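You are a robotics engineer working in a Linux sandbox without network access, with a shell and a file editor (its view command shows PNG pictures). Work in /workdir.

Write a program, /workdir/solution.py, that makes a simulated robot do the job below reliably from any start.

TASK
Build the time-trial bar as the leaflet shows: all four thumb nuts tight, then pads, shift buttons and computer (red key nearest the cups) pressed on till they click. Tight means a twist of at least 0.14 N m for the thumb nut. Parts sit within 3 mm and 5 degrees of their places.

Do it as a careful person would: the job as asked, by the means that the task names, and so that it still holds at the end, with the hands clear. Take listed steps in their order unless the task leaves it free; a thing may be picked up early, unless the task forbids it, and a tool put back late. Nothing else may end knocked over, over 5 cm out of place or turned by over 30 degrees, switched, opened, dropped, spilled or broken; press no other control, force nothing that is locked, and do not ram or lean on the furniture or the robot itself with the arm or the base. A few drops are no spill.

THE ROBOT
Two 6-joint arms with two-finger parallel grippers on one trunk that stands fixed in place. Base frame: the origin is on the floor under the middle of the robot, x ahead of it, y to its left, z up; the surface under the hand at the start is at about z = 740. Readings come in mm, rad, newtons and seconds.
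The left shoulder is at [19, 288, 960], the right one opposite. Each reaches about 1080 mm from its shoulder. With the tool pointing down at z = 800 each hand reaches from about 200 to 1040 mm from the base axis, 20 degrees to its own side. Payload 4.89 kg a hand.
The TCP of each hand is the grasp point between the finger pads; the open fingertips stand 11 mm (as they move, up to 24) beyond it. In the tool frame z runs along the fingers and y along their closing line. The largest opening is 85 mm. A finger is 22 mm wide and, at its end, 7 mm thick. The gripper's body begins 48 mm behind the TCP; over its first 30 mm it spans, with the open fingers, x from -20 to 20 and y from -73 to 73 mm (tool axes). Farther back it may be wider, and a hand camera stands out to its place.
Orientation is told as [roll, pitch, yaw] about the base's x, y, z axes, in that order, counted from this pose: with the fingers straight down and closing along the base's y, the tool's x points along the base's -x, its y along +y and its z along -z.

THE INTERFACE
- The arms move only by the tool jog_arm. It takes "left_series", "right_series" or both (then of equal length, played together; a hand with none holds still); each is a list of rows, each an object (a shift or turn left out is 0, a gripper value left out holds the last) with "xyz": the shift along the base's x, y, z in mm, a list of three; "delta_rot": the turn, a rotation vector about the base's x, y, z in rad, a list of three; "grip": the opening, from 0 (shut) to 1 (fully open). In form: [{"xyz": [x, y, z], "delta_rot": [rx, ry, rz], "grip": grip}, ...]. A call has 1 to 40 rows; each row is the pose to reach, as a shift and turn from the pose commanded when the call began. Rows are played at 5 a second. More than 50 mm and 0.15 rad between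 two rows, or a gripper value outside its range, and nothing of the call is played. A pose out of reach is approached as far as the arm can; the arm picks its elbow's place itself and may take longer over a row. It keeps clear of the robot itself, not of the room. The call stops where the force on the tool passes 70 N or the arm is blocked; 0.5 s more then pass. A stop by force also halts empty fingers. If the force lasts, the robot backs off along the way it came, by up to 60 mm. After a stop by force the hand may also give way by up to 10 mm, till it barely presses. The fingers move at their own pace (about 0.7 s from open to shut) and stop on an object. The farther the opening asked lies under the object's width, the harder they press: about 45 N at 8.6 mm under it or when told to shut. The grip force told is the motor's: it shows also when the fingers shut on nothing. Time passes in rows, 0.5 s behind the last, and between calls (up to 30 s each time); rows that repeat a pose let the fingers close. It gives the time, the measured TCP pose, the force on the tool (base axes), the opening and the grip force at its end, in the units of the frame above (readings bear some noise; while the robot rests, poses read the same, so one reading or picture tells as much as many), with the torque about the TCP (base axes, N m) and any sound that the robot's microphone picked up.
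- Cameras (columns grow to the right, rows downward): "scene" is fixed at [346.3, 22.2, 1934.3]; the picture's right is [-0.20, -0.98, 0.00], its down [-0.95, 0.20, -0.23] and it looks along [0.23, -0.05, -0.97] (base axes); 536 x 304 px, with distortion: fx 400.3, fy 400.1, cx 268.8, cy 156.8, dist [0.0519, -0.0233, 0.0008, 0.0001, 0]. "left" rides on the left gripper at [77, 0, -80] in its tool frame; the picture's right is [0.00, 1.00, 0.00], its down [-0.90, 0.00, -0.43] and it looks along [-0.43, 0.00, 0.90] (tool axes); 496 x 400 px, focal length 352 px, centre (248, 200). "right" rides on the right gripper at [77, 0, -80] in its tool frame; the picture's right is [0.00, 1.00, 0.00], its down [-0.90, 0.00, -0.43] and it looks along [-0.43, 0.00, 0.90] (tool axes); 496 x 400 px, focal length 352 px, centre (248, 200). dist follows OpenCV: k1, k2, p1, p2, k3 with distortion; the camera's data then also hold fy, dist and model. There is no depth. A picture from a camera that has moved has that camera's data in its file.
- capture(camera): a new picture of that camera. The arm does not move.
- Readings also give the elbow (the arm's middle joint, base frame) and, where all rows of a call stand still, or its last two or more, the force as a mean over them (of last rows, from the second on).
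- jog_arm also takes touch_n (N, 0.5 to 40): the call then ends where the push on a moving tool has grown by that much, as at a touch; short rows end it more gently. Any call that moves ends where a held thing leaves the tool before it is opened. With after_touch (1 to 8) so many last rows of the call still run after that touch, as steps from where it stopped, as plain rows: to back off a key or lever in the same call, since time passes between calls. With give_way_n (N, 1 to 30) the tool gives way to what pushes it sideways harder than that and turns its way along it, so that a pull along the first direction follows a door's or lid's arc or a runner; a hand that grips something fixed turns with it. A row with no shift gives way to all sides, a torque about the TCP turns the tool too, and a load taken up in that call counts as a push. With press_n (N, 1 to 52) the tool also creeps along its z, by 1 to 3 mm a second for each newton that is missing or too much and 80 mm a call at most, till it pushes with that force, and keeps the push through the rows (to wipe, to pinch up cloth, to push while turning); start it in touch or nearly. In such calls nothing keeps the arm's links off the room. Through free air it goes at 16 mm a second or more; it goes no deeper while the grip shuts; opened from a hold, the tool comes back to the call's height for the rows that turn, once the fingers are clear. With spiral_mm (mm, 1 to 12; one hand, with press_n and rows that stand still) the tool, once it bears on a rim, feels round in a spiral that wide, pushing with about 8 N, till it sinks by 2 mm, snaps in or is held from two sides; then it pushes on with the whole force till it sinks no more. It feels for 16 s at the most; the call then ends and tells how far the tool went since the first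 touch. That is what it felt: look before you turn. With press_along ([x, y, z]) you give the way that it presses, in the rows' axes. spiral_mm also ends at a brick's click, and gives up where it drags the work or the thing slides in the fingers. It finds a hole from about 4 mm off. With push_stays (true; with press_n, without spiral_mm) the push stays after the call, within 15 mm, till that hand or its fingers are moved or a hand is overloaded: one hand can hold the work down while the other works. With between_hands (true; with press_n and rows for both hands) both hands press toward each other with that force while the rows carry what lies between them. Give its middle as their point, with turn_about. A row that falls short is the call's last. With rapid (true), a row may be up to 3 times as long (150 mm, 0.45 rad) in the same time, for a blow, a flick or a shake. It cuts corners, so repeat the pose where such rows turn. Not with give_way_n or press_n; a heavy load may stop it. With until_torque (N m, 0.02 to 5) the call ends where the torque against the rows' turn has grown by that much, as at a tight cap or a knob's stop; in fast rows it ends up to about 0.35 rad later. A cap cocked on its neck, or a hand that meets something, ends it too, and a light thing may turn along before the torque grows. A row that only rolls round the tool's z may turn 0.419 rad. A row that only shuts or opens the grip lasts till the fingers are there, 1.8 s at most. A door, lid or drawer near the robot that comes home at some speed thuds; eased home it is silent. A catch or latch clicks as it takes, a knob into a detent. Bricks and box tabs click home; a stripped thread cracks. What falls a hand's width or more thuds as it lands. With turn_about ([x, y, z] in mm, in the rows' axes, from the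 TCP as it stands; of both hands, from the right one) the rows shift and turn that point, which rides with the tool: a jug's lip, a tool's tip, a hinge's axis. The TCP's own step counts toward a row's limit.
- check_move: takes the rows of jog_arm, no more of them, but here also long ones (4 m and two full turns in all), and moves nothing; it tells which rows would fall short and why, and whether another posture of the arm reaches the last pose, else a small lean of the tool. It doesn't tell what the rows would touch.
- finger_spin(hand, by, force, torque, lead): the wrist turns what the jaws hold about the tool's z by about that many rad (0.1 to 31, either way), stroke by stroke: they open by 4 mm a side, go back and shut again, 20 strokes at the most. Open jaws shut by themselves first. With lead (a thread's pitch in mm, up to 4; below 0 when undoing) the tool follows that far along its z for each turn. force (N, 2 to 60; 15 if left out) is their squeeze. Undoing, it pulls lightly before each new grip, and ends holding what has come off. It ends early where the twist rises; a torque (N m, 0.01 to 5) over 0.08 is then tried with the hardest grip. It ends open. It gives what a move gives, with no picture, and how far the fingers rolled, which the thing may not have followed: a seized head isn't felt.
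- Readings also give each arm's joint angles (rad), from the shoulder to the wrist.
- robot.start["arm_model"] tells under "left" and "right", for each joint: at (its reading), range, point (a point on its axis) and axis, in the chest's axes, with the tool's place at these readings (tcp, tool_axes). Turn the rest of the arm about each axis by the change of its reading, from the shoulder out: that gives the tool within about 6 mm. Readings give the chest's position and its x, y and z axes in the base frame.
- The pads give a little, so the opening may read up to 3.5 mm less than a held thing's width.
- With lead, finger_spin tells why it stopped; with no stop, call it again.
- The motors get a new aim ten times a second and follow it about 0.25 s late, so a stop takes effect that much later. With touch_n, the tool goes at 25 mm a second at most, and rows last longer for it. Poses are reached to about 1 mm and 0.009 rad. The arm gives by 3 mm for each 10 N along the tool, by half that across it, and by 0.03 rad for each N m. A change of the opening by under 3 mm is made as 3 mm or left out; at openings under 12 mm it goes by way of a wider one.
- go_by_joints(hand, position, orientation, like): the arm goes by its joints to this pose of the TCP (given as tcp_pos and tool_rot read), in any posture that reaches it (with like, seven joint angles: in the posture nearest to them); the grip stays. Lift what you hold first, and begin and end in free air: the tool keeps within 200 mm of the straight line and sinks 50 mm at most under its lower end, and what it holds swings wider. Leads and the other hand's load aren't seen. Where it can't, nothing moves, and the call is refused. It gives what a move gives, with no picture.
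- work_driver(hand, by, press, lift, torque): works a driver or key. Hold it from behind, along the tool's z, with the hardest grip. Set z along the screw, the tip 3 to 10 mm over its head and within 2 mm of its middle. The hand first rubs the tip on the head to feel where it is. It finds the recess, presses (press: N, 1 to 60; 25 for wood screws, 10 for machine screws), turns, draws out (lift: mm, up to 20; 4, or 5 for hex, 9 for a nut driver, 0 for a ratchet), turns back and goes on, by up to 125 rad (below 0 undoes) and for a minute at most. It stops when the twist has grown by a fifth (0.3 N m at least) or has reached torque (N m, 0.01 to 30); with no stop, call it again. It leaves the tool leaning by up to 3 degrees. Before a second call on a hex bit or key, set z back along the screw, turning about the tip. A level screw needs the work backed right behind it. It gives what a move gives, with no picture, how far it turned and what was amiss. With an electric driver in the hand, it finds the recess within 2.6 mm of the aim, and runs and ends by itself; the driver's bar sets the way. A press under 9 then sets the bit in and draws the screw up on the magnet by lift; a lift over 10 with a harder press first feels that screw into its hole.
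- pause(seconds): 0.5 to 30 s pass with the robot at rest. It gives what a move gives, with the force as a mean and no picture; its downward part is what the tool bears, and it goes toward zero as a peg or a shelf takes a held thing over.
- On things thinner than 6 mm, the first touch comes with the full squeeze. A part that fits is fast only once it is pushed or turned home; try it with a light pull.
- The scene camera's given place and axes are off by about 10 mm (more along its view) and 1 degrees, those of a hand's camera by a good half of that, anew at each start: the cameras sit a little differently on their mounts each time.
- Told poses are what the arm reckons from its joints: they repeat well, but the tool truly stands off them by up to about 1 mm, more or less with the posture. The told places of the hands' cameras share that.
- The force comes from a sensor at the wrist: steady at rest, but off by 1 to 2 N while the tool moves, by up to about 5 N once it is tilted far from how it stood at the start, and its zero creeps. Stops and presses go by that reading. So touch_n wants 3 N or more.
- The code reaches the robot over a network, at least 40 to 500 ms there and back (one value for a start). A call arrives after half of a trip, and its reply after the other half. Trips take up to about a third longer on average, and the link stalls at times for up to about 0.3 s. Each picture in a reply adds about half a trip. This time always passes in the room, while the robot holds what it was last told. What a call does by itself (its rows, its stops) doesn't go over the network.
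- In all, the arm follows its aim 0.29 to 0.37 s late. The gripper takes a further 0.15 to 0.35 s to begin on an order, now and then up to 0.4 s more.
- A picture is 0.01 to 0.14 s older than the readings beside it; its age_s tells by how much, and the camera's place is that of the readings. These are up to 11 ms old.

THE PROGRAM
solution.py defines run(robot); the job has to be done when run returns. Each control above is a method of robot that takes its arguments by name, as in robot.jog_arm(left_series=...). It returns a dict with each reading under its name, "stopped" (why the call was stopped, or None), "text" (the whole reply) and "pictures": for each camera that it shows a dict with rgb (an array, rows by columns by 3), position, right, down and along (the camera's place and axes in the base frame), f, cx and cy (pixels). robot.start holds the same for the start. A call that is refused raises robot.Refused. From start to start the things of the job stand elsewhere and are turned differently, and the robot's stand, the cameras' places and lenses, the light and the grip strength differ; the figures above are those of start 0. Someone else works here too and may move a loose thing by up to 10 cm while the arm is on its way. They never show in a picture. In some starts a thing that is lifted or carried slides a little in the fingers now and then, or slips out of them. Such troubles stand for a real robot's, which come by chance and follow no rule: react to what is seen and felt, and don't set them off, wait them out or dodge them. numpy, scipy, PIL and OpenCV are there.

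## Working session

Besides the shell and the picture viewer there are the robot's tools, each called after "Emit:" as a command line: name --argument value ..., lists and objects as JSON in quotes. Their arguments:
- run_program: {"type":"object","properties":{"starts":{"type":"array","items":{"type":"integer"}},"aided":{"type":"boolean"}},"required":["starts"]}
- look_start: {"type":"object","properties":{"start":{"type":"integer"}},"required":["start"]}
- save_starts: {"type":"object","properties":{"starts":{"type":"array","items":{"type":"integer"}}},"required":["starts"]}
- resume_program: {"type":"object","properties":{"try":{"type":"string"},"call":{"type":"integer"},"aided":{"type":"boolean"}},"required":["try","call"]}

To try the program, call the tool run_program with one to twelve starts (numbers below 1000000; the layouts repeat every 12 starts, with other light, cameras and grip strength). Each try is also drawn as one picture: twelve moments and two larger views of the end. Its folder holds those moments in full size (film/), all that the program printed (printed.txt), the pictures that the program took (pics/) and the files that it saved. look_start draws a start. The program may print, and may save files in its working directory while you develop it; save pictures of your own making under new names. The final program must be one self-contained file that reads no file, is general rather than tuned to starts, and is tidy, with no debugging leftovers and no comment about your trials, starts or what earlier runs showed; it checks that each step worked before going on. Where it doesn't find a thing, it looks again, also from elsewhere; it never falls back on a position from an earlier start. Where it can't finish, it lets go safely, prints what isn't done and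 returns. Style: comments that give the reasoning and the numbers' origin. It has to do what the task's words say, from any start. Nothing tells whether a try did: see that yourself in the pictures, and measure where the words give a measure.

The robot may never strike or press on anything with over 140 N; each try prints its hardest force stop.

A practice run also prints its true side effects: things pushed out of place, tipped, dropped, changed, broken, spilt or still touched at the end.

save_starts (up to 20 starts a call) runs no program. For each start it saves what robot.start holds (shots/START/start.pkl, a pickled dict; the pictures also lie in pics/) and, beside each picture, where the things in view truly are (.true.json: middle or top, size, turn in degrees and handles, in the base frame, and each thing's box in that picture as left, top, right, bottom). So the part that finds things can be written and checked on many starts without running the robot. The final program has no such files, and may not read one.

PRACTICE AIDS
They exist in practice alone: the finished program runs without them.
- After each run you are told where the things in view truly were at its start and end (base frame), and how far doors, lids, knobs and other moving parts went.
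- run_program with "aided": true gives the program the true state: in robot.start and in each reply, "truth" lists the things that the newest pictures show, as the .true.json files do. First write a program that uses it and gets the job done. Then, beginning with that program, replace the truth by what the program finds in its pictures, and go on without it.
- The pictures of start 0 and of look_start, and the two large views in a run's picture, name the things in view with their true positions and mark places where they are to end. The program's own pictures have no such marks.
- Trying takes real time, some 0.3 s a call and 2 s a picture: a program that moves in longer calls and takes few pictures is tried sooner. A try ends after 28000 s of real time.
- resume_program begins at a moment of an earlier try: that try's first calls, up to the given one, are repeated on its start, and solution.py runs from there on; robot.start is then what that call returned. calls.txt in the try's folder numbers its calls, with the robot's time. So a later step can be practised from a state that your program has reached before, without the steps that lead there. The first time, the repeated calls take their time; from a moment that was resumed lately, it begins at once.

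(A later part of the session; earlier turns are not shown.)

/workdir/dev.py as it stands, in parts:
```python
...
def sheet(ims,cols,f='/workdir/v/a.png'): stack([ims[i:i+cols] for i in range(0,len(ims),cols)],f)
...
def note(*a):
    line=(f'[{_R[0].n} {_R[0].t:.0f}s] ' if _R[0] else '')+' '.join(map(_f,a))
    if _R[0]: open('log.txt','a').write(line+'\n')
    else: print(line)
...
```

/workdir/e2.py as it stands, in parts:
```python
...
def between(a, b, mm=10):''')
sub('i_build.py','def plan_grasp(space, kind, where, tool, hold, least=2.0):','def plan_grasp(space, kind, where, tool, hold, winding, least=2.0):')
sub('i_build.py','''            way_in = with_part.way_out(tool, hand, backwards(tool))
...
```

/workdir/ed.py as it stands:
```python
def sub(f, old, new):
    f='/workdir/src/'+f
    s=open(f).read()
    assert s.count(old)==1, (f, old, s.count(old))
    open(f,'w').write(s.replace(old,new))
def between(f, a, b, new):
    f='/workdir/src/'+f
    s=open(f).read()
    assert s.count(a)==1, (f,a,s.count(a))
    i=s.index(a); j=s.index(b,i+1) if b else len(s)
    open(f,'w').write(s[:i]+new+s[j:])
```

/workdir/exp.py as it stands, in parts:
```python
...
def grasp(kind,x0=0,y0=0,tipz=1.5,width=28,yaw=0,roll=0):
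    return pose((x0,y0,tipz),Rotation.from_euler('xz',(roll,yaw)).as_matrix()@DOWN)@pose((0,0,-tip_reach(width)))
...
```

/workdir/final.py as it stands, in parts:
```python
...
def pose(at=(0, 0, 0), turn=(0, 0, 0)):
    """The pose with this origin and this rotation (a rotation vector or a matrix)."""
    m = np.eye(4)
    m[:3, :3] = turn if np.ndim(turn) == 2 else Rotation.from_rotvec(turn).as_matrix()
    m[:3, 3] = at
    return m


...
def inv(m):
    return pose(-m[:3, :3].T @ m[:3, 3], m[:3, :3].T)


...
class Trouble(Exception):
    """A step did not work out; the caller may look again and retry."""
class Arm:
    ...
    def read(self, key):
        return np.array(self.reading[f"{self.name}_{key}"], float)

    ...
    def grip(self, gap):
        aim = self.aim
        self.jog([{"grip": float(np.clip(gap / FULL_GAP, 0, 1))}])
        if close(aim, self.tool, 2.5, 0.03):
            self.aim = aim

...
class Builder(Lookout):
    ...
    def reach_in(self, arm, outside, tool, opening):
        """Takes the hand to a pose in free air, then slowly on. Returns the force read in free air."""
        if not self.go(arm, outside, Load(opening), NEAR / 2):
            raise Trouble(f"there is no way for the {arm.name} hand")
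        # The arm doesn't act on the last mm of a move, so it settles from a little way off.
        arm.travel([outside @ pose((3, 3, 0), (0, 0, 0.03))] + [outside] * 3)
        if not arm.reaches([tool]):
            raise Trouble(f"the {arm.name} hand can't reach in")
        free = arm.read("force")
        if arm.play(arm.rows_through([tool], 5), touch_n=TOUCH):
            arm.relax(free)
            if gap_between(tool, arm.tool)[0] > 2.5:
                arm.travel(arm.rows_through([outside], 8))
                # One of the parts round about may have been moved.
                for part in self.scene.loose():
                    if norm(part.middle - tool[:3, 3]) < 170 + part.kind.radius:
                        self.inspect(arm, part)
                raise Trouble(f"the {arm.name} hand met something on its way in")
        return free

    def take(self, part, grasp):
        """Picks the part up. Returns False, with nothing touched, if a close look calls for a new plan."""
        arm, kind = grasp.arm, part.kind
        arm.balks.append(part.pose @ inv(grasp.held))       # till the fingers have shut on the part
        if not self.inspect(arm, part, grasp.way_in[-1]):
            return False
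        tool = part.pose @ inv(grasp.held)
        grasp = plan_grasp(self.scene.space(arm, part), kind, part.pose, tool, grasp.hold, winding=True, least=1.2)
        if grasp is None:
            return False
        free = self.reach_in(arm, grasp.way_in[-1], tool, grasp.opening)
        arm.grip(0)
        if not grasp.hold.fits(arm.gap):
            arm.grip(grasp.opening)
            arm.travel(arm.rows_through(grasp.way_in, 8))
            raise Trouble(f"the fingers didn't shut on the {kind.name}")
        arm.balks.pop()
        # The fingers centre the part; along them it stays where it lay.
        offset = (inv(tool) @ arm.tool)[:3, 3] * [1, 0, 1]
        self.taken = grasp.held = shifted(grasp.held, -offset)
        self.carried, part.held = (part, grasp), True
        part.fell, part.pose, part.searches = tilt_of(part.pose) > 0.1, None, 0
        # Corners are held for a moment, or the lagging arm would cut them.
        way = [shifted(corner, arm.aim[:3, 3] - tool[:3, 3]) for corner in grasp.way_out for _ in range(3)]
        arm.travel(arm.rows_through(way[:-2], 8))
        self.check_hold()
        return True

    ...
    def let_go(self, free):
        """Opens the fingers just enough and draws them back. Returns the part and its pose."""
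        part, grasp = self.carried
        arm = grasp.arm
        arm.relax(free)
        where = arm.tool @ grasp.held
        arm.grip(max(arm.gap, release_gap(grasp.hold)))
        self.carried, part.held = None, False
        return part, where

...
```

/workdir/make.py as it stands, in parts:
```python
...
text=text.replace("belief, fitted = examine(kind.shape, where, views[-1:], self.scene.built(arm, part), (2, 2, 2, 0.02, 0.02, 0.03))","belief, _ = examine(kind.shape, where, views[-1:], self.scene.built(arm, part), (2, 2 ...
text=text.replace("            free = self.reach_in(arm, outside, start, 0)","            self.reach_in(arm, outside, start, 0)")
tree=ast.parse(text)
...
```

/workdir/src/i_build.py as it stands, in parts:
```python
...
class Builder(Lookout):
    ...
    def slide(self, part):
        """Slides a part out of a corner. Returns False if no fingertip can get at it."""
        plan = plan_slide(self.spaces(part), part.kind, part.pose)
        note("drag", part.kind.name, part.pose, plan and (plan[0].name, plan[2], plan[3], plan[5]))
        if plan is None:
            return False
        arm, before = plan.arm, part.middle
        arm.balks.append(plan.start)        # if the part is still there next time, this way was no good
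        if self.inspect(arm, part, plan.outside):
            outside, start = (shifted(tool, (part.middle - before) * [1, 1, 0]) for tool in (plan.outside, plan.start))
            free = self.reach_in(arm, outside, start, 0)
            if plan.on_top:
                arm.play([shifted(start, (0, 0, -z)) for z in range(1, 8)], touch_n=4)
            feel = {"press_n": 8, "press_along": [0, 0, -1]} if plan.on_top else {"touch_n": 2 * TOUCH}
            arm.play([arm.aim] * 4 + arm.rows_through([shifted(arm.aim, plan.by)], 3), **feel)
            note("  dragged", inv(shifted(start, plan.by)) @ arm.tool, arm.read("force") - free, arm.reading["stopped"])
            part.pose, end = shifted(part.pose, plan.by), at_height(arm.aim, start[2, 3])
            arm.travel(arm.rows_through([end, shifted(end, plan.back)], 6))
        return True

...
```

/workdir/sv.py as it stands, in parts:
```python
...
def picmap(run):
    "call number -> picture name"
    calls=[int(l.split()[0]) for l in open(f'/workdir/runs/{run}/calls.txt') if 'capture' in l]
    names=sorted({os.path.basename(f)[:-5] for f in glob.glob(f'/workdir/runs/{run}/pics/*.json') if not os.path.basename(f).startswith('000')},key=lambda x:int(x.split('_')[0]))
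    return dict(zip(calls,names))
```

```bash
cd /workdir && python3 - <<'E'
from ed import *
sub('i_build.py',"""        free = self.reach_in(arm, grasp.way_in[-1], tool, grasp.opening)
        arm.grip(0)
        note("  gripped", arm.gap, arm.read("grip_force"), arm.read("force") - free, inv(tool) @ arm.tool)""","""        self.reach_in(arm, grasp.way_in[-1], tool, grasp.opening)
        arm.grip(0)
        note("  gripped", arm.gap, arm.read("grip_force"), arm.read("force"), inv(tool) @ arm.tool)""")
sub('i_build.py',"            free = self.reach_in(arm, outside, start, 0)","            self.reach_in(arm, outside, start, 0)")
sub('i_build.py',"""arm.tool, arm.read("force") - free, arm.reading["stopped"])""","""arm.tool, arm.read("force"), arm.reading["stopped"])""")
sub('i_build.py','''"""Takes the hand to a pose in free air, then slowly on. Returns the force read in free air."""''','''"""Takes the hand to a pose in free air, then slowly on, feeling for anything in the way."""''')
sub('i_build.py',"""                raise Trouble(f"the {arm.name} hand met something on its way in")
        return free
""","""                raise Trouble(f"the {arm.name} hand met something on its way in")
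""")
sub('i_build.py','''"""Opens the fingers just enough and draws them back. Returns the part and its pose."""''','''"""Eases off and opens the fingers just enough. Returns the part and its pose."""''')
E
python3 make.py && cp final.py solution.py && python3 -c "import solution"
```

```text
unused confirm {'views'}
never used run
never used __post_init__
2410 lines; longest 133 ; >120: 24
```

Emit:
run_program --starts '[96,97,98,99]'

```text
start 96: the program ran to its end; ended at 1914 s after 861 calls; force stops 0; side effects: none; picture: runs/036_start96/film.png
truly, at the start (base frame, mm): tall red riser middle [627.0, 342.0, 750.0], turned 52.0 degrees; tall red riser middle [789.0, -478.0, 750.0], turned -94.0 degrees; short silver riser middle [861.0, 399.0, 745.0], turned 152.0 degrees; short silver riser middle [846.0, -350.0, 745.0], turned 50.0 degrees; blue bridge middle [798.0, -31.0, 746.0], turned -88.0 degrees; bar extension middle [720.0, 163.0, 782.0], turned 53.0 degrees; bar extension middle [692.0, -248.0, 782.0], turned -102.0 degrees; white arm cup middle [595.0, 485.0, 750.0], turned 14.0 degrees; white arm cup middle [626.0, -377.0, 750.0], turned -92.0 degrees; thumb nut middle [522.0, 166.0, 746.0], turned -84.0 degrees; thumb nut middle [582.0, -69.0, 746.0], turned 121.0 degrees; grey arm pad middle [751.0, 327.0, 750.0], turned -74.0 degrees; orange shift button middle [534.0, 20.0, 752.0], turned -177.0 degrees; thumb nut middle [544.0, -397.0, 746.0], turned -96.0 degrees; thumb nut middle [495.0, -53.0, 746.0], turned 158.0 degrees; grey arm pad middle [434.0, -249.0, 750.0], turned -122.0 degrees
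truly, at the end (base frame, mm): tall red riser middle [650.0, -90.0, 830.0], turned -90.0 degrees; short silver riser middle [651.0, -90.0, 845.0], turned 90.0 degrees; blue bridge middle [683.0, -35.0, 856.0], turned -90.0 degrees; bar extension middle [714.0, 20.0, 900.0], turned -90.0 degrees; bar extension middle [714.0, -90.0, 900.0], turned -90.0 degrees; white arm cup middle [651.0, -89.0, 880.0], turned 90.0 degrees; white arm cup middle [650.0, 20.0, 880.0], turned -90.0 degrees; grey arm pad middle [650.0, 20.0, 884.0], turned -90.0 degrees; orange shift button middle [822.0, 20.0, 949.0], turned -146.0 degrees; grey arm pad middle [651.0, -89.0, 884.0], turned -90.0 degrees; orange shift button middle [822.0, -90.0, 949.0], turned 103.0 degrees; bike computer middle [742.0, -35.0, 867.0], turned -90.0 degrees
Trying again: the fingers didn't shut on the silver riser.
Trying again: the right arm was stopped: stopped in row 15 (right hand): the held thing left the tool; the commanded pose is now the measured one.
The bar is built.

start 97: the program ran to its end; ended at 2072 s after 831 calls; force stops 0; side effects: none; picture: runs/036_start97/film.png
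truly, at the start (base frame, mm): tall red riser middle [868.0, 203.0, 750.0], turned 23.0 degrees; tall red riser middle [512.0, -399.0, 750.0], turned 0.0 degrees; short silver riser middle [640.0, 410.0, 745.0], turned 17.0 degrees; short silver riser middle [846.0, -598.0, 745.0], turned 1.0 degrees; blue bridge middle [798.0, -35.0, 746.0], turned -90.0 degrees; bar extension middle [649.0, 245.0, 782.0], turned -79.0 degrees; bar extension middle [545.0, -273.0, 782.0], turned -93.0 degrees; white arm cup middle [528.0, 375.0, 750.0], turned 33.0 degrees; white arm cup middle [668.0, -387.0, 750.0], turned 120.0 degrees; thumb nut middle [501.0, 106.0, 746.0], turned 19.0 degrees; grey arm pad middle [810.0, 372.0, 750.0], turned -89.0 degrees; orange shift button middle [788.0, 80.0, 752.0], turned 34.0 degrees; thumb nut middle [568.0, 178.0, 746.0], turned -154.0 degrees; thumb nut middle [567.0, -95.0, 746.0], turned 108.0 degrees; grey arm pad middle [388.0, -80.0, 750.0], turned -123.0 degrees; orange shift button middle [454.0, -206.0, 752.0], turned -155.0 degrees
truly, at the end (base frame, mm): tall red riser middle [650.0, -90.0, 830.0], turned 90.0 degrees; short silver riser middle [650.0, -90.0, 845.0], turned 90.0 degrees; blue bridge middle [683.0, -36.0, 856.0], turned -90.0 degrees; bar extension middle [714.0, 20.0, 900.0], turned -90.0 degrees; bar extension middle [714.0, -90.0, 900.0], turned -90.0 degrees; white arm cup middle [651.0, 20.0, 880.0], turned 90.0 degrees; white arm cup middle [650.0, -90.0, 880.0], turned 90.0 degrees; grey arm pad middle [651.0, 20.0, 884.0], turned -90.0 degrees; orange shift button middle [822.0, -90.0, 949.0], turned 142.0 degrees; grey arm pad middle [650.0, -90.0, 884.0], turned -90.0 degrees; orange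 shift button middle [822.0, 20.0, 949.0], turned -137.0 degrees; bike computer middle [742.0, -36.0, 867.0], turned -90.0 degrees
Trying again: the fingers didn't shut on the silver riser.
Trying again: the left arm was stopped: stopped in row 10 (left hand): the held thing left the tool; the commanded pose is now the measured one.
The bar is built.

start 98: the program ran to its end; ended at 1241 s after 676 calls; force stops 0; side effects: none; picture: runs/036_start98/film.png
truly, at the start (base frame, mm): tall red riser middle [448.0, 157.0, 750.0], turned 12.0 degrees; tall red riser middle [444.0, -339.0, 750.0], turned -16.0 degrees; short silver riser middle [439.0, 488.0, 745.0], turned -131.0 degrees; short silver riser middle [659.0, -369.0, 745.0], turned 127.0 degrees; blue bridge middle [673.0, 21.0, 746.0], turned 4.0 degrees; bar extension middle [620.0, 354.0, 782.0], turned -92.0 degrees; bar extension middle [603.0, -132.0, 782.0], turned 109.0 degrees; white arm cup middle [340.0, 283.0, 750.0], turned -22.0 degrees; white arm cup middle [385.0, -175.0, 750.0], turned -36.0 degrees; thumb nut middle [477.0, 61.0, 746.0], turned -137.0 degrees; thumb nut middle [642.0, 146.0, 746.0], turned -175.0 degrees; grey arm pad middle [703.0, 459.0, 750.0], turned 155.0 degrees; orange shift button middle [536.0, 468.0, 752.0], turned -170.0 degrees; thumb nut middle [486.0, -45.0, 746.0], turned 114.0 degrees; thumb nut middle [486.0, -223.0, 746.0], turned -35.0 degrees; grey arm pad middle [652.0, -253.0, 750.0], turned -127.0 degrees
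truly, at the end (base frame, mm): tall red riser middle [551.0, 119.0, 830.0], turned 90.0 degrees; short silver riser middle [550.0, 120.0, 845.0], turned -90.0 degrees; blue bridge middle [583.0, 65.0, 856.0], turned -90.0 degrees; bar extension middle [616.0, 119.0, 899.0], turned -90.0 degrees; bar extension middle [684.0, -73.0, 805.0], turned -80.0 degrees; white arm cup middle [340.0, 283.0, 750.0], turned -22.0 degrees; white arm cup middle [385.0, -175.0, 750.0], turned -36.0 degrees; thumb nut middle [477.0, 61.0, 746.0], turned -137.0 degrees; thumb nut middle [406.0, 161.0, 746.0], turned -166.0 degrees; grey arm pad middle [703.0, 459.0, 750.0], turned 155.0 degrees; orange shift button middle [536.0, 468.0, 752.0], turned -170.0 degrees; thumb nut middle [486.0, -45.0, 746.0], turned 114.0 degrees; thumb nut middle [486.0, -223.0, 746.0], turned -35.0 degrees; grey arm pad middle [652.0, -253.0, 750.0], turned -127.0 degrees; orange shift button middle [389.0, 18.0, 752.0], turned 179.0 degrees; bike computer middle [848.0, -207.0, 749.0], turned 125.0 degrees
Trying again: the fingers didn't shut on the silver riser.
Trying again: the right arm was stopped: stopped in row 16 (right hand): the held thing left the tool; the commanded pose is now the measured one.
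Trying again: no extension is to be found.
Trying again: no extension is to be found.
Trying again: no extension is to be found.
Trying again: no extension is to be found.
Trying again: no extension is to be found.
Trying again: no extension is to be found.
Trying again: no extension is to be found.
Trying again: no extension is to be found.
Trying again: no extension is to be found.
Trying again: no extension is to be found.
Trying again: no extension is to be found.
Trying again: no extension is to be found.
Trying again: no extension is to be found.
Given up: the extension could not be mounted.
Not mounted: extension, cup, cup, thumb nut, thumb nut, thumb nut, thumb nut, pad, pad, shift button, shift button, computer.

start 99: the program ran to its end; ended at 1964 s after 874 calls; force stops 0; side effects: none; picture: runs/036_start99/film.png
truly, at the start (base frame, mm): tall red riser middle [886.0, 309.0, 750.0], turned -126.0 degrees; tall red riser middle [395.0, -535.0, 750.0], turned 70.0 degrees; short silver riser middle [594.0, 431.0, 745.0], turned -147.0 degrees; short silver riser middle [759.0, -563.0, 745.0], turned -169.0 degrees; blue bridge middle [730.0, -92.0, 746.0], turned -89.0 degrees; bar extension middle [596.0, 79.0, 782.0], turned -95.0 degrees; bar extension middle [675.0, -283.0, 782.0], turned -132.0 degrees; white arm cup middle [359.0, 100.0, 750.0], turned -106.0 degrees; white arm cup middle [454.0, -265.0, 750.0], turned 1.0 degrees; thumb nut middle [516.0, 318.0, 746.0], turned 130.0 degrees; thumb nut middle [781.0, 138.0, 746.0], turned -98.0 degrees; grey arm pad middle [573.0, 215.0, 750.0], turned 148.0 degrees; orange shift button middle [658.0, 15.0, 752.0], turned 24.0 degrees; thumb nut middle [503.0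, -93.0, 746.0], turned 141.0 degrees; thumb nut middle [450.0, -378.0, 746.0], turned 109.0 degrees; grey arm pad middle [544.0, -485.0, 750.0], turned 112.0 degrees
truly, at the end (base frame, mm): tall red riser middle [600.0, -31.0, 830.0], turned -90.0 degrees; tall red riser middle [600.0, -140.0, 830.0], turned 90.0 degrees; short silver riser middle [600.0, -140.0, 845.0], turned 90.0 degrees; short silver riser middle [600.0, -31.0, 845.0], turned -90.0 degrees; blue bridge middle [633.0, -85.0, 856.0], turned -90.0 degrees; bar extension middle [664.0, -30.0, 900.0], turned -90.0 degrees; bar extension middle [664.0, -141.0, 900.0], turned -90.0 degrees; white arm cup middle [600.0, -30.0, 880.0], turned -90.0 degrees; white arm cup middle [601.0, -141.0, 880.0], turned -90.0 degrees; grey arm pad middle [600.0, -30.0, 884.0], turned 91.0 degrees; orange shift button middle [772.0, -31.0, 949.0], turned 35.0 degrees; grey arm pad middle [601.0, -141.0, 884.0], turned 90.0 degrees; orange shift button middle [772.0, -141.0, 949.0], turned 119.0 degrees; bike computer middle [692.0, -85.0, 867.0], turned -90.0 degrees
Trying again: the fingers didn't shut on the silver riser.
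Trying again: the right arm was stopped: stopped in row 5 (right hand): the held thing left the tool; the commanded pose is now the measured one.
Trying again: the left arm was stopped: stopped in row 8 (left hand): the held thing left the tool; the commanded pose is now the measured one.
The bar is built.
```

```bash
cd /workdir && ls runs/036_start96 | head; ls runs/036_start96/pics | wc -l; head -c 1500 runs/036_start96/calls.txt; echo; grep -n "left the tool" runs/036_start9*/calls.txt | cut -c1-300; cat runs/036_start96/printed.txt | head -20
```

```text
calls.txt
film
film.png
pics
printed.txt
solution.py
274
1 0.1 s check_move
2 2.5 s jog_arm
3 2.6 s check_move
4 5.5 s jog_arm
5 5.7 s check_move
6 7.3 s jog_arm
7 7.4 s capture
8 7.5 s check_move
9 10.6 s jog_arm
10 10.7 s capture
11 10.8 s check_move
12 13.4 s jog_arm
13 13.4 s capture
14 13.5 s check_move
15 16.6 s jog_arm
16 16.6 s capture
17 16.8 s check_move
18 19.8 s jog_arm
19 19.9 s capture
20 20.0 s check_move
21 22.6 s jog_arm
22 22.7 s capture
23 22.8 s check_move
24 25.5 s jog_arm
25 25.6 s capture
26 25.7 s check_move
27 28.8 s jog_arm
28 28.8 s check_move
29 30.5 s jog_arm
30 30.5 s capture
31 30.7 s check_move
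32 33.7 s jog_arm
33 33.8 s capture
34 33.9 s check_move
35 36.4 s jog_arm
36 36.4 s capture
37 36.5 s check_move
38 39.6 s jog_arm
39 39.6 s capture
40 39.8 s check_move
41 42.8 s jog_arm
42 42.9 s capture
43 43.0 s check_move
44 45.7 s jog_arm
45 45.7 s capture
46 45.8 s check_move
47 48.7 s jog_arm
48 48.7 s capture
49 49.4 s check_move
50 52.4 s jog_arm
51 52.5 s capture
52 52.6 s check_move
53 55.6 s jog_arm
54 55.7 s capture
55 55.8 s check_move
56 58.9 s jog_arm
57 58.9 s capture
58 59.0 s check_move
59 62.1 s jog_arm
60 62.1 s capture
61 63.0 s check_move
62 66.7 s jog_arm
63 66.7 s check_move
64 70.0 s jog_arm
65 70.0 s capture
66 70.1 s check_move
67 73.2 s jog_arm
68 73.2 s capture
69 73.3 s check_move
70 76.4 s jog_arm
71 76.5 s capture
72 76.6 s check_move
73 79.6 s jog_arm
74 79.7 s capture
75 83.6 s check_move
76 88.2 s jog_arm
77 88.3 s check_move
78 92.8 s jog_arm
79 92.8 s capture
80 93.0 s c
Trying again: the fingers didn't shut on the silver riser.
Trying again: the right arm was stopped: stopped in row 15 (right hand): the held thing left the tool; the commanded pose is now the measured one.
The bar is built.
```

View /workdir/runs/036_start98/film.png

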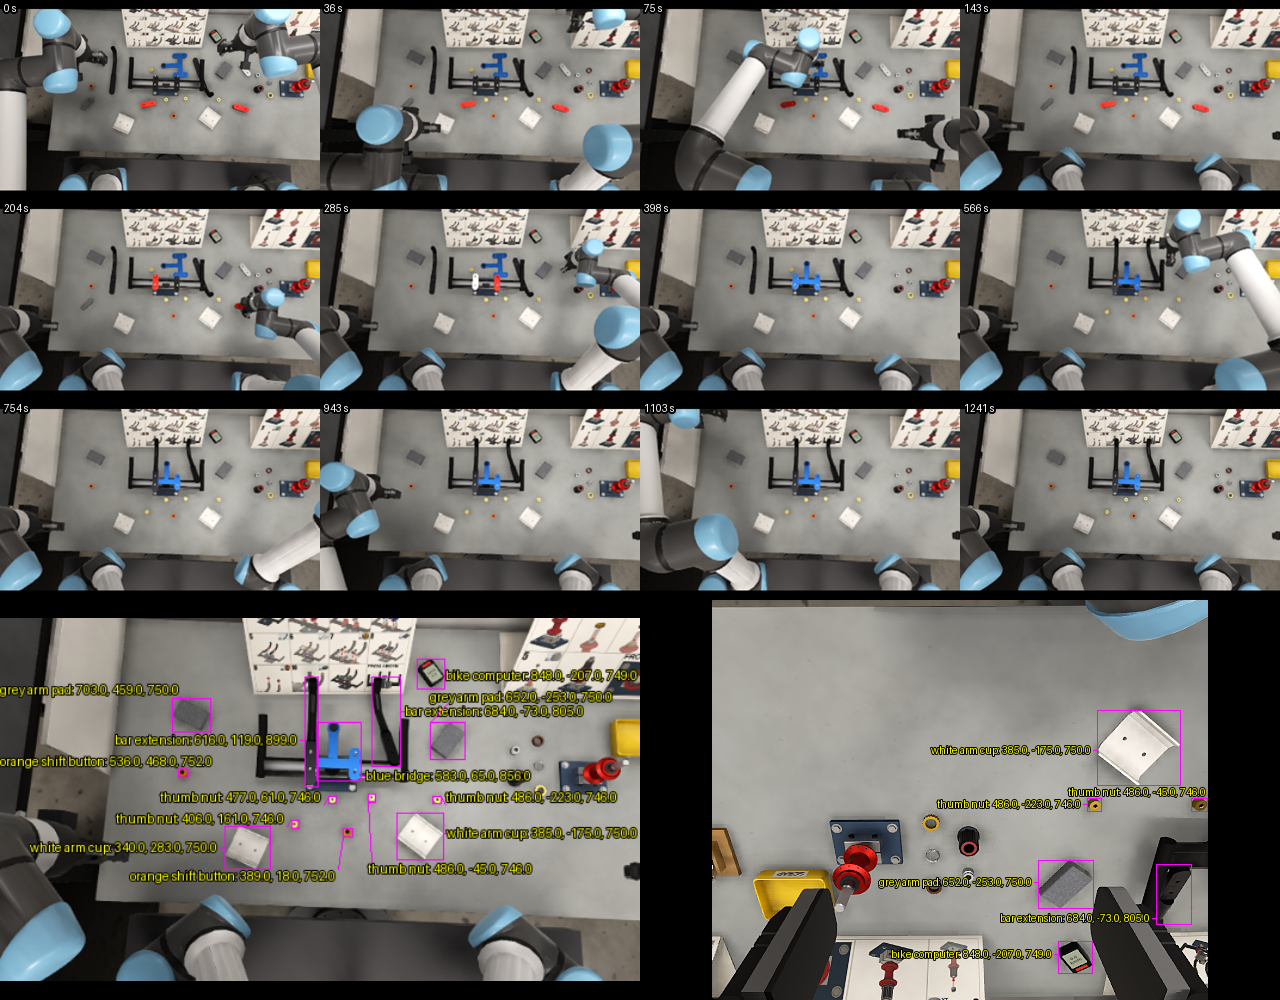

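```bash
cd /workdir && ls runs/036_start98/pics | sed -n '60,140p' | tr '\n' ' '; echo; sed -n '88,150p' runs/036_start98/calls.txt | tr '\n' ';'; echo; cat lg.sh; cat sv.py; diff src_bak_034/f_plan.py src/f_plan.py; diff src_bak_034/d_arm.py src/d_arm.py; diff src_bak_034/b_models.py src/b_models.py
```

```text
109_left.png 113_left.json 113_left.png 119_right.json 119_right.png 123_right.json 123_right.png 131_left.json 131_left.png 144_left.json 144_left.png 150_left.json 150_left.png 157_left.json 157_left.png 162_left.json 162_left.png 170_right.json 170_right.png 182_right.json 182_right.png 187_right.json 187_right.png 192_right.json 192_right.png 201_left.json 201_left.png 213_left.json 213_left.png 219_left.json 219_left.png 221_left.json 221_left.png 224_left.json 224_left.png 228_left.json 228_left.png 237_right.json 237_right.png 254_right.json 254_right.png 259_right.json 259_right.png 271_right.json 271_right.png 274_right.json 274_right.png 279_right.json 279_right.png 285_right.json 285_right.png 297_right.json 297_right.png 301_right.json 301_right.png 307_right.json 307_right.png 314_right.json 314_right.png 323_right.json 323_right.png 332_left.json 332_left.png 352_left.json 352_left.png 364_left.json 364_left.png 366_left.json 366_left.png 370_left.json 370_left.png 379_right.json 379_right.png 399_right.json 399_right.png 417_right.json 417_right.png 420_right.json 420_right.png 424_right.json 424_right.png 
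88 98.7 s check_move;89 101.9 s jog_arm;90 102.0 s capture;91 102.1 s check_move;92 105.2 s jog_arm;93 105.2 s capture;94 105.4 s check_move;95 108.4 s jog_arm;96 108.5 s capture;97 127.0 s check_move;98 128.6 s jog_arm;99 128.7 s check_move;100 132.4 s jog_arm;101 132.4 s capture;102 132.7 s check_move;103 135.4 s jog_arm;104 135.4 s capture;105 135.6 s check_move;106 138.4 s jog_arm;107 139.8 s check_move;108 143.3 s jog_arm;109 143.4 s check_move;110 147.3 s jog_arm;111 147.3 s capture;112 147.5 s check_move;113 148.9 s jog_arm;114 149.8 s jog_arm;115 151.3 s jog_arm;116 151.3 s check_move;117 155.0 s jog_arm;118 156.9 s jog_arm;119 158.5 s jog_arm;120 158.6 s check_move;121 163.1 s jog_arm;122 163.2 s capture;123 164.3 s jog_arm;124 165.3 s jog_arm;125 166.4 s jog_arm;126 167.5 s jog_arm;127 168.5 s jog_arm;128 168.6 s capture;129 169.7 s jog_arm;130 170.8 s jog_arm;131 171.8 s jog_arm;132 172.9 s jog_arm;133 173.9 s jog_arm;134 174.0 s capture;135 179.7 s jog_arm;136 181.0 s jog_arm;137 182.6 s jog_arm;138 182.7 s capture;139 182.8 s check_move;140 184.9 s jog_arm;141 185.9 s check_move;142 189.2 s jog_arm;143 189.3 s check_move;144 192.7 s jog_arm;145 192.8 s capture;146 193.0 s check_move;147 194.4 s jog_arm;148 195.3 s jog_arm;149 196.7 s jog_arm;150 196.8 s check_move;
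#!/bin/bash
# compact view of a run's log
grep -E "TROUBLE|SLID|DROPPED|MOVED|drag|confirm|press|spin|felt|set aside|stand (l|r)" runs/$1/log.txt | sed 's/stopped in row [0-9]* ([a-z]* hand)://; s/; the commanded.*//; s/the twist at the wrist rose.*/TW/' | cut -c1-190
from dev import *
import json
def load(n,run='012'):
    d=pickle.load(open(f'/workdir/runs/{run}_start{n}/shots.pkl','rb'))
    arms={'left':FakeArm(),'right':FakeArm()}
    vs=[]
    for h,t,p in d['shots']:
        v=View(p,arms[h]);v.tag=(h,t);vs.append(v)
    return arms,vs
def truth(n):
    out=[]
    for c in ('scene','left','right'):
        for t in json.load(open(f'/workdir/shots/{n}/pics/000_{c}.true.json'))['things']:
            if not any(u['centre']==t['centre'] for u in out): out.append(t)
    return out
def silhouette(v,things):
    m=np.zeros(v.rgb.shape[:2],np.uint8)
    for sh,T in things:
        for s in sh.solids:
            q=apply(inv(v.camera)@T,s.corners)
            if (q[:,2]>3).sum()<3: continue
            uv=v.focal*q[:,:2]/np.maximum(q[:,2:],3)+v.centre
            cv2.fillConvexPoly(m,cv2.convexHull(uv.round().astype(np.int32)),1)
    return m
def mosaic(vs,h=0,cell=2.,x0=150,x1=1250,y0=-950,y1=750):
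    X,Y=np.meshgrid(np.arange(x1,x0,-cell),np.arange(y1,y0,-cell),indexing='ij');P=np.dstack([X,Y,np.full_like(X,740+h)])
    L=[]
    for v in vs:
        uv=v.project(P);m=cv2.dilate(silhouette(v,[v.fingers]),np.ones((9,9)))
        uvf=np.clip(uv,-5,5000).astype(np.float32)
        ok=cv2.remap(1-m,uvf[...,0],uvf[...,1],cv2.INTER_NEAREST)>0
        im=v.sample(v.rgb,uv).astype(np.float32);im[~ok]=np.nan;L.append(im)
    import warnings;warnings.simplefilter('ignore')
    return np.nan_to_num(np.nanmedian(L,0)).astype(np.uint8)[:,:,::-1].copy()
def runview(run,name,arm,gap=85):
    d=json.load(open(f'/workdir/runs/{run}/pics/{name}.json'));d['rgb']=cv2.imread(f'/workdir/runs/{run}/pics/{name}.png')[:,:,::-1].copy()
    arm.reading=dict(arm.reading);arm.reading[arm.name+'_finger_gap']=gap
    return View(d,arm)
def runworld(run,cp):
    s=pickle.load(open(f'/workdir/runs/{run}/cp{cp}.pkl','rb'));n=int(run.split('start')[1])%12
    class R: start=pickle.load(open(f'/workdir/shots/{n}/start.pkl','rb'))
    R.start['arm_model']=s['model'];R.start.update(s['chest']);R.start['pictures']=dict(zip(('left','right'),s['lens']))
    b=Builder(R);restore(b,s);return b
def picmap(run):
    "call number -> picture name"
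    calls=[int(l.split()[0]) for l in open(f'/workdir/runs/{run}/calls.txt') if 'capture' in l]
    names=sorted({os.path.basename(f)[:-5] for f in glob.glob(f'/workdir/runs/{run}/pics/*.json') if not os.path.basename(f).startswith('000')},key=lambda x:int(x.split('_')[0]))
    return dict(zip(calls,names))
243,244c243
<     sideways = [[(0, 0, 5), (length * np.cos(a), length * np.sin(a), 0), (0, 0, 30)]
<                 for length in (15, 30, 50, 80, 120) for a in np.radians(range(0, 360, 30))]
---
>     sideways = [[(0, 0, 5), length * heading(a), (0, 0, 30)] for length in (15, 30, 50, 80, 120) for a in range(0, 360, 30)]
254c253
<         for y, pitch in itertools.product((axis, -axis), np.radians((0, 12, -12, 24, -24, 36, -36, 48, -48, 58, -58))):
---
>         for y, pitch in itertools.product((axis, -axis), np.radians((0, 12, -12, 24, -24, 36, -36, 48, -48, 58, -58, 65))):
258,260c257,271
<             tip = centre + hold.bite * z + 7 * np.clip(x[2] / 0.6, -1, 1) * x
<             tip[2] = max(tip[2], TABLE_Z + 1.5 + 11 * abs(x[2]) + 16 * abs(y[2]))
<             yield pose(tip - tip_reach(hold.width) * z, np.c_[x, y, z]), hold, abs(pitch)
---
>             # Under the wing, a finger that leans far may have to lie lower than that.
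>             for off_middle in (7, 0) if abs(pitch) > 0.9 else (7,):
>                 tip = centre + hold.bite * z + off_middle * np.clip(x[2] / 0.6, -1, 1) * x
>                 tip[2] = max(tip[2], TABLE_Z + 1.5 + 11 * abs(x[2]) + 16 * abs(y[2]))
>                 yield pose(tip - tip_reach(hold.width) * z, np.c_[x, y, z]), hold, abs(pitch)
> 
> 
> def leanings(pitches, yaw_step):
>     """The tool's axes at these pitches about the closing line, all round the vertical; in degrees."""
>     return Rotation.from_euler("yz", grid(pitches, range(0, 360, yaw_step)) * (-1, 1), degrees=True).as_matrix() @ DOWN
> 
> 
> def touching(point, axes):
>     """The tool pose that has the lowest corner of the shut fingertips on the point."""
>     return pose(point - axes @ (-11 * np.clip(axes[2, 0] / 0.1, -1, 1), 0, tip_reach(0)), axes)
266,268c277
<     for pitch, yaw in itertools.product(np.radians((0, -20, 25)), np.radians(range(0, 360, 45))):
<         axes = Rotation.from_euler("yz", (-pitch, yaw)).as_matrix() @ DOWN
<         yield pose(target - axes @ in_tool, axes)
---
>     return [pose(target - axes @ in_tool, axes) for axes in leanings((0, -20, 25), 45)]
181a182,187
>     def move_fingers(self, gap, to):
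>         """Opens the fingers, takes them to a pose close by and shuts them there."""
>         self.grip(gap)
>         self.travel(self.rows_through([to], 5))
>         self.grip(0)
> 
64,65c64,66
<     # Its edges are rounded and hardly stand out from its shadow.
<     return Shape("dark", [np.r_[prism(rounded(88, 54, 3), 1.5, 19), prism(rounded(85, 51, 3), 0, 20.5)]], tolerance=1.2)
---
>     # Its edges are rounded and hardly stand out from its shadow. Underneath is a pocket for the nuts.
>     return Shape("dark", [np.r_[prism(rounded(88, 54, 3), 1.5, 19), prism(rounded(85, 51, 3), 0, 20.5)]],
>                  [level(rounded(70.5, 26.5, 0.5), 0)], tolerance=1.2)
70c71,73
<     return Shape("orange", [prism(circle(7.5), 0, 9), head], [level(circle(6), 22.3)])
---
>     # The stem is black, and hides all but the rim of a button that stands on its head.
>     return Shape("orange", [prism(circle(8), 0, 9), head], [level(circle(6), 22.3)],
>                  back=("orange", prism(circle(10, n=10), 11, 17)))
113c116
<     return [Hold((x, 0, z), (-np.sin(a), np.cos(a), 0), width, bite) for a in np.radians(range(0, 180, 30))]
---
>     return [Hold((x, 0, z), heading(a), width, bite) for a in range(90, 270, 30)]
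120a124,128
> def aslant(z, width):
>     """Holds from corner to corner of a round part that lies on its side."""
>     return [Hold((0, 0, z), (0, 0.68, side * 0.733), width, 0) for side in (1, -1)]
> 
> 
190c198,199
<          seating(around(0, 7, 20, 3.5)) + edgeways(12), "screw", proud=8, lean=0, sides=[END]),
---
>          seating(around(0, 7, 20, 3.5)) + edgeways(12) + aslant(6, 22.4),
>          "screw", proud=8, lean=0, sides=[END]),
193c202
<          "click", entry=150, proud=13, sides=[SIDE, END]),
---
>          "click", entry=150, proud=7, sides=[SIDE, END, TOP]),
196c205,206
<          seating(around(0, 15, 23.2, 4)), "click", entry=206, proud=6, lean=0.65, sides=[END, TOP]),
---
>          seating(around(0, 15, 23.2, 4)) + edgeways(22) + aslant(11.7, 28),
>          "click", entry=206, proud=6, lean=0.65, sides=[END, TOP]),
```

```bash
cd /workdir && python3 - <<'E'
from sv import *
import re
for n in (96,97,98,99):
    run=f'036_start{n}'
    pm=picmap(run)
    print(n,[(c,p) for c,p in pm.items() if 160<c<290])
E
grep -l "didn't shut" runs/*/printed.txt | tr '\n' ' '; echo; grep -c "left the tool" runs/03*/printed.txt | tr '\n' ' '
```

```text
96 [(165, '194_left'), (169, '198_left'), (173, '203_left'), (181, '212_right'), (196, '228_right'), (201, '234_right'), (212, '245_right'), (214, '247_right'), (217, '251_right'), (219, '253_right'), (223, '257_right'), (231, '266_left'), (242, '277_left'), (246, '281_left'), (250, '286_left'), (256, '292_left'), (275, '313_left'), (280, '318_left')]
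97 [(169, '198_right'), (172, '201_right'), (178, '207_right'), (182, '212_right'), (191, '222_left'), (207, '240_left'), (212, '245_left'), (223, '257_left'), (227, '261_left'), (230, '264_left'), (234, '269_left'), (242, '277_right'), (253, '289_right'), (257, '293_right'), (261, '298_right'), (269, '306_left'), (280, '318_left'), (286, '324_left')]
98 [(161, '187_right'), (165, '192_right'), (173, '201_left'), (184, '213_left'), (190, '219_left'), (192, '221_left'), (194, '224_left'), (198, '228_left'), (206, '237_right'), (221, '254_right'), (226, '259_right'), (237, '271_right'), (240, '274_right'), (244, '279_right'), (250, '285_right'), (261, '297_right'), (265, '301_right'), (271, '307_right'), (277, '314_right'), (286, '323_right')]
99 [(163, '190_right'), (167, '195_right'), (173, '201_right'), (188, '218_right'), (193, '224_right'), (204, '235_right'), (210, '242_right'), (216, '248_right'), (220, '253_right'), (228, '261_left'), (247, '282_left'), (258, '294_left'), (264, '300_left'), (268, '304_left'), (277, '314_right')]
runs/024_start27/printed.txt runs/024_start31/printed.txt runs/024_start45/printed.txt runs/025_start35/printed.txt runs/030_start65/printed.txt runs/030_start66/printed.txt runs/034_start72/printed.txt runs/036_start96/printed.txt runs/036_start97/printed.txt runs/036_start98/printed.txt runs/036_start99/printed.txt 
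runs/030_start63/printed.txt:1 runs/030_start65/printed.txt:0 runs/030_start66/printed.txt:0 runs/030_start71/printed.txt:0 runs/031_start65/printed.txt:0 runs/032_start65/printed.txt:0 runs/033_start65/printed.txt:0 runs/034_start72/printed.txt:0 runs/034_start73/printed.txt:0 runs/034_start77/printed.txt:0 runs/034_start80/printed.txt:0 runs/035_start84/printed.txt:0 runs/035_start85/printed.txt:0 runs/035_start89/printed.txt:3 runs/035_start92/printed.txt:1 runs/036_start96/printed.txt:1 runs/036_start97/printed.txt:1 runs/036_start98/printed.txt:1 runs/036_start99/printed.txt:2 
```

```bash
cd /workdir && python3 - <<'E'
from sv import *
L={96:['212_right','228_right','234_right','245_right'],97:['222_left','240_left','245_left','257_left'],98:['237_right','254_right','259_right','271_right'],99:['201_right','218_right','224_right','235_right']}
ims=[cv2.resize(cv2.imread(f'runs/036_start{n}/pics/{p}.png')[::-1,::-1],None,fx=.75,fy=.75) for n in L for p in L[n]]
sheet(ims,4)
E
grep -h -B8 -A6 "didn't shut" runs/034_start72/log.txt runs/030_start65/log.txt | cut -c1-170
```

```text
[436 654s]   let go [-0.41  0.2  -0.35] [-0.13 -0.1   0.06]
[439 657s]   seated 0.97 [0.13 0.35 0.14] [ 0.26 -0.13 -0.23]
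[439 657s] STEP cup [  0. -55. 130.]
[439 657s]   rss 360
[441 659s] set aside cup [594.1  484.7  739.72] [ -0.07   0.07 103.49] 8 True
[447 670s]   inspect cup 1.00 [0.63 2.31 0.39] [ 0.   -0.    0.13]
[447 670s]   take cup left hold[0.0, 39.0, 15.0] tilt 27.81 room 5.27 1
[454 679s]   gripped 0.00 33.4 [ 0.  -0.4  0.1] [ 0.21  0.18 -0.13] [0.06 0.1  0.1 ]
[456 683s]   TROUBLE the fingers didn't shut on the cup [540.56 438.76 836.92] [164.3  -23.43 109.81] 16.80 [-0.8  0.3 -0.1]
[458 686s] set aside cup [591.71 484.77 740.1 ] [ -0.07   0.07 103.62] 8 True
[458 686s]   detour 2
[463 700s]   inspect cup 0.11 [ 2.78 -1.05  0.03] [ 0.01 -0.    2.8 ]
[463 700s]   found cup 0.63 [534.78 474.15 739.85] [ -0.03   0.02 100.24]
[463 700s]   MOVED cup 0.98 [ 3.09 57.83 -0.18] [ 0.03 -0.03 -3.38]
[465 704s] set aside cup [534.78 474.15 739.85] [ -0.05   0.03 100.24] 8 True
--
[447 922s]   spin 36.62 160.53 the twist at the wrist rose to the torque asked for 
[447 922s]   let go [-0.37 -0.49 -1.82] [  -0.21   -0.93 -101.16]
[450 925s]   seated 1.00 [-0.24 -1.08 -1.99] [ 0.68 -0.29  0.03]
[450 925s] STEP thumb nut [-22. -55. 134.]
[450 925s]   rss 368
[458 938s]   inspect thumb nut 1.00 [ 0.57 -0.39 -0.81] [-0.   -0.02  3.74]
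[458 938s]   take thumb nut right hold[0, 0, 7] tilt 0.02 room 7.59 1
[465 948s]   gripped 0.00 41.4 [0.3 0.1 0.2] [-0.51  0.   -0.21] [-0.01  0.13 -0.08]
[467 952s]   TROUBLE the fingers didn't shut on the thumb nut [ 664.48 -334.79  836.85] [-179.89   -0.11 -177.08] 34.00 [0.1 0.1 0.3]
[473 960s]   inspect thumb nut 0.00 [-1.35 -0.54  0.  ] [ 0.   -0.    0.15]
[473 960s]   found thumb nut 0.40 [ 612.81 -367.74  739.2 ] [ -0.02  -0.02 -11.79]
[473 960s]   MOVED thumb nut 1.00 [-52.98 -30.57  -0.73] [ -0.04  -0.01 -19.33]
[478 968s]   inspect thumb nut 1.00 [ 0.61  1.15 -0.56] [ 0.01 -0.02  1.01]
[478 968s]   take thumb nut right hold[0, 0, 7] tilt 0.05 room 7.59 1
[485 977s]   gripped 19.90 56.6 [ 0.5 -0.5 -0.1] [-0.31 -0.21  0.18] [0.01 0.02 0.14]
```

View /workdir/v/a.png

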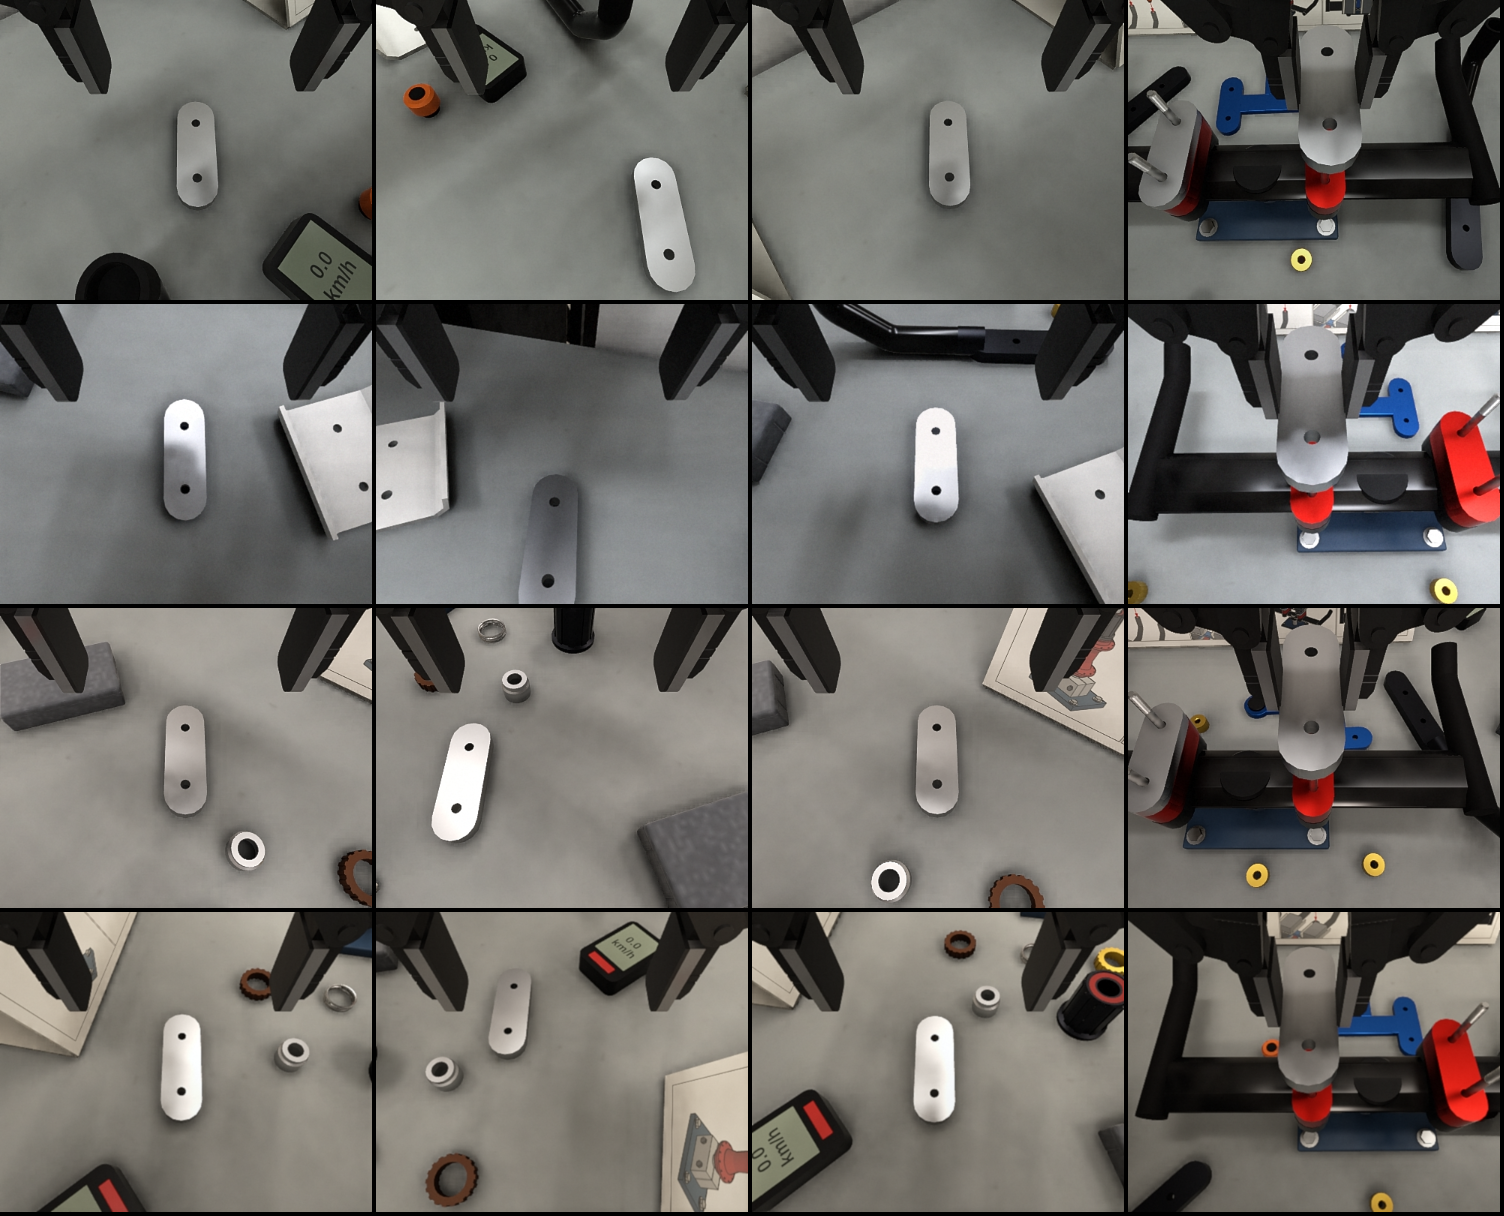

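```bash
cd /workdir && python3 - <<'E'
from sv import *
run='036_start98'
pm=picmap(run)
L=[(c,p) for c,p in pm.items() if c>330]
print(L[:60])
ims=[]
for c,p in L[2:22]:
    im=cv2.resize(cv2.imread(f'runs/{run}/pics/{p}.png')[::-1,::-1],None,fx=.62,fy=.62);im=(255*(im/255.)**.7).astype(np.uint8);cv2.putText(im,f'{c} {p}',(3,14),0,.5,(0,255,255),1);ims.append(im)
sheet(ims,5)
E
cat t63.py; cat drops.py | head -60
```

```text
[(338, '379_right'), (357, '399_right'), (374, '417_right'), (377, '420_right'), (380, '424_right'), (383, '427_right'), (386, '431_right'), (389, '434_right'), (395, '441_left'), (398, '444_left'), (401, '447_left'), (404, '450_left'), (407, '453_left'), (410, '456_left'), (413, '459_left'), (418, '465_right'), (421, '468_right'), (424, '471_right'), (427, '474_right'), (430, '477_right'), (433, '480_right'), (436, '483_right'), (439, '486_right'), (442, '489_right'), (445, '492_right'), (450, '497_left'), (453, '501_left'), (456, '504_left'), (461, '510_right'), (464, '513_right'), (467, '516_right'), (470, '519_right'), (473, '522_right'), (478, '528_left'), (481, '531_left'), (484, '534_left'), (489, '540_left'), (492, '543_left'), (495, '546_left'), (498, '549_left'), (501, '552_left'), (504, '555_left'), (507, '558_left'), (512, '563_right'), (515, '566_right'), (518, '569_right'), (521, '572_right'), (524, '576_right'), (527, '579_right'), (530, '582_right'), (533, '585_right'), (536, '588_right'), (539, '591_right'), (544, '596_left'), (547, '599_left'), (550, '602_left'), (555, '608_right'), (558, '611_right'), (561, '614_right'), (564, '617_right')]
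from drops import *
dev.note=lambda *a:None
ims=[];extra=[];ps=None
for s,i,d,b,part,views in cases(map(int,sys.argv[2:])):
    if s!=ps: extra=[];ps=s
    for k,T in extra:
        q=next(p for p in b.scene.parts if p.kind is k and p.pose is None and p is not part);q.pose=T
    t0=time.time();bel,where=b.scene.find_fallen(part,views,part.last[:2]-300,part.last[:2]+300)
    if where is not None:
        part.pose=where
        if bel>.7: extra.append((part.kind,where))
        v=best_views(views,part.kind.shape,part.pose,b.scene.shapes(views[0].arm,part),1)[0]
        h=28 if part.kind.radius<15 else 70
        ims.append(label(cv2.resize(crop(v,[(part.kind.shape,part.pose)],part.middle,h,3 if h<30 else 2),(170,170)),f'{s}/{i} {bel:.2f}'))
        print(s,i,d['kind'],f'{bel:.2f}',(inv(b.arms[0].stand)@np.r_[part.middle,1])[:3].round(),int(deg(tilt_of(part.pose))),f'{time.time()-t0:.0f}s',flush=True)
    else: print(s,i,d['kind'],'NONE',flush=True)
sheet(ims,7,f'v/{sys.argv[1]}.png')
from sv import *
import dev,sys
NM={'tall red riser':'red riser','short silver riser':'silver riser','blue bridge':'bridge','bar extension':'extension','white arm cup':'cup','thumb nut':'thumb nut','grey arm pad':'pad','orange shift button':'shift button','bike computer':'computer'}
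def mkview(arm,told,gap,rgb):
    cam=told@CAMERA_MOUNT;arm.reading=dict(arm.reading);arm.reading[arm.name+'_finger_gap']=gap
    return View(dict(position=cam[:3,3],right=cam[:3,0],down=cam[:3,1],along=cam[:3,2],rgb=rgb),arm)
def cases(starts=(50,51,54,57)):
    for s in starts:
        D=pickle.load(open(f'runs/028_start{s}/drops.pkl','rb'));cp=glob.glob(f'runs/028_start{s}/cp*.pkl')[0].split('cp')[-1][:-4]
        b=runworld(f'028_start{s}',cp)
        for i,d in enumerate(D):
            restore(b,d['state']);arms={a.name:a for a in b.arms}
            for p in b.scene.parts: p.fell=False
            part=next(p for p in b.scene.parts if p.last is not None and p.pose is None and p.kind.name==d["kind"]);part.fell=True
            yield s,i,d,b,part,[mkview(arms[n],*v) for n,*v in d['views']]
def crop(v,items,at,half=60,sc=2):
    im=overlay(v,items,sc=sc,flip=False);u,w=((v.project(np.array([at],float))[0])*sc).astype(int);h=half*sc
    im=cv2.copyMakeBorder(im,h,h,h,h,0);u=np.clip(u,0,im.shape[1]-2*h);w=np.clip(w,0,im.shape[0]-2*h)
    return np.ascontiguousarray(im[w:w+2*h,u:u+2*h][::-1,::-1])
def label(im,t): cv2.putText(im,t,(3,14),0,.45,(0,0,255),1,cv2.LINE_AA);return im
```

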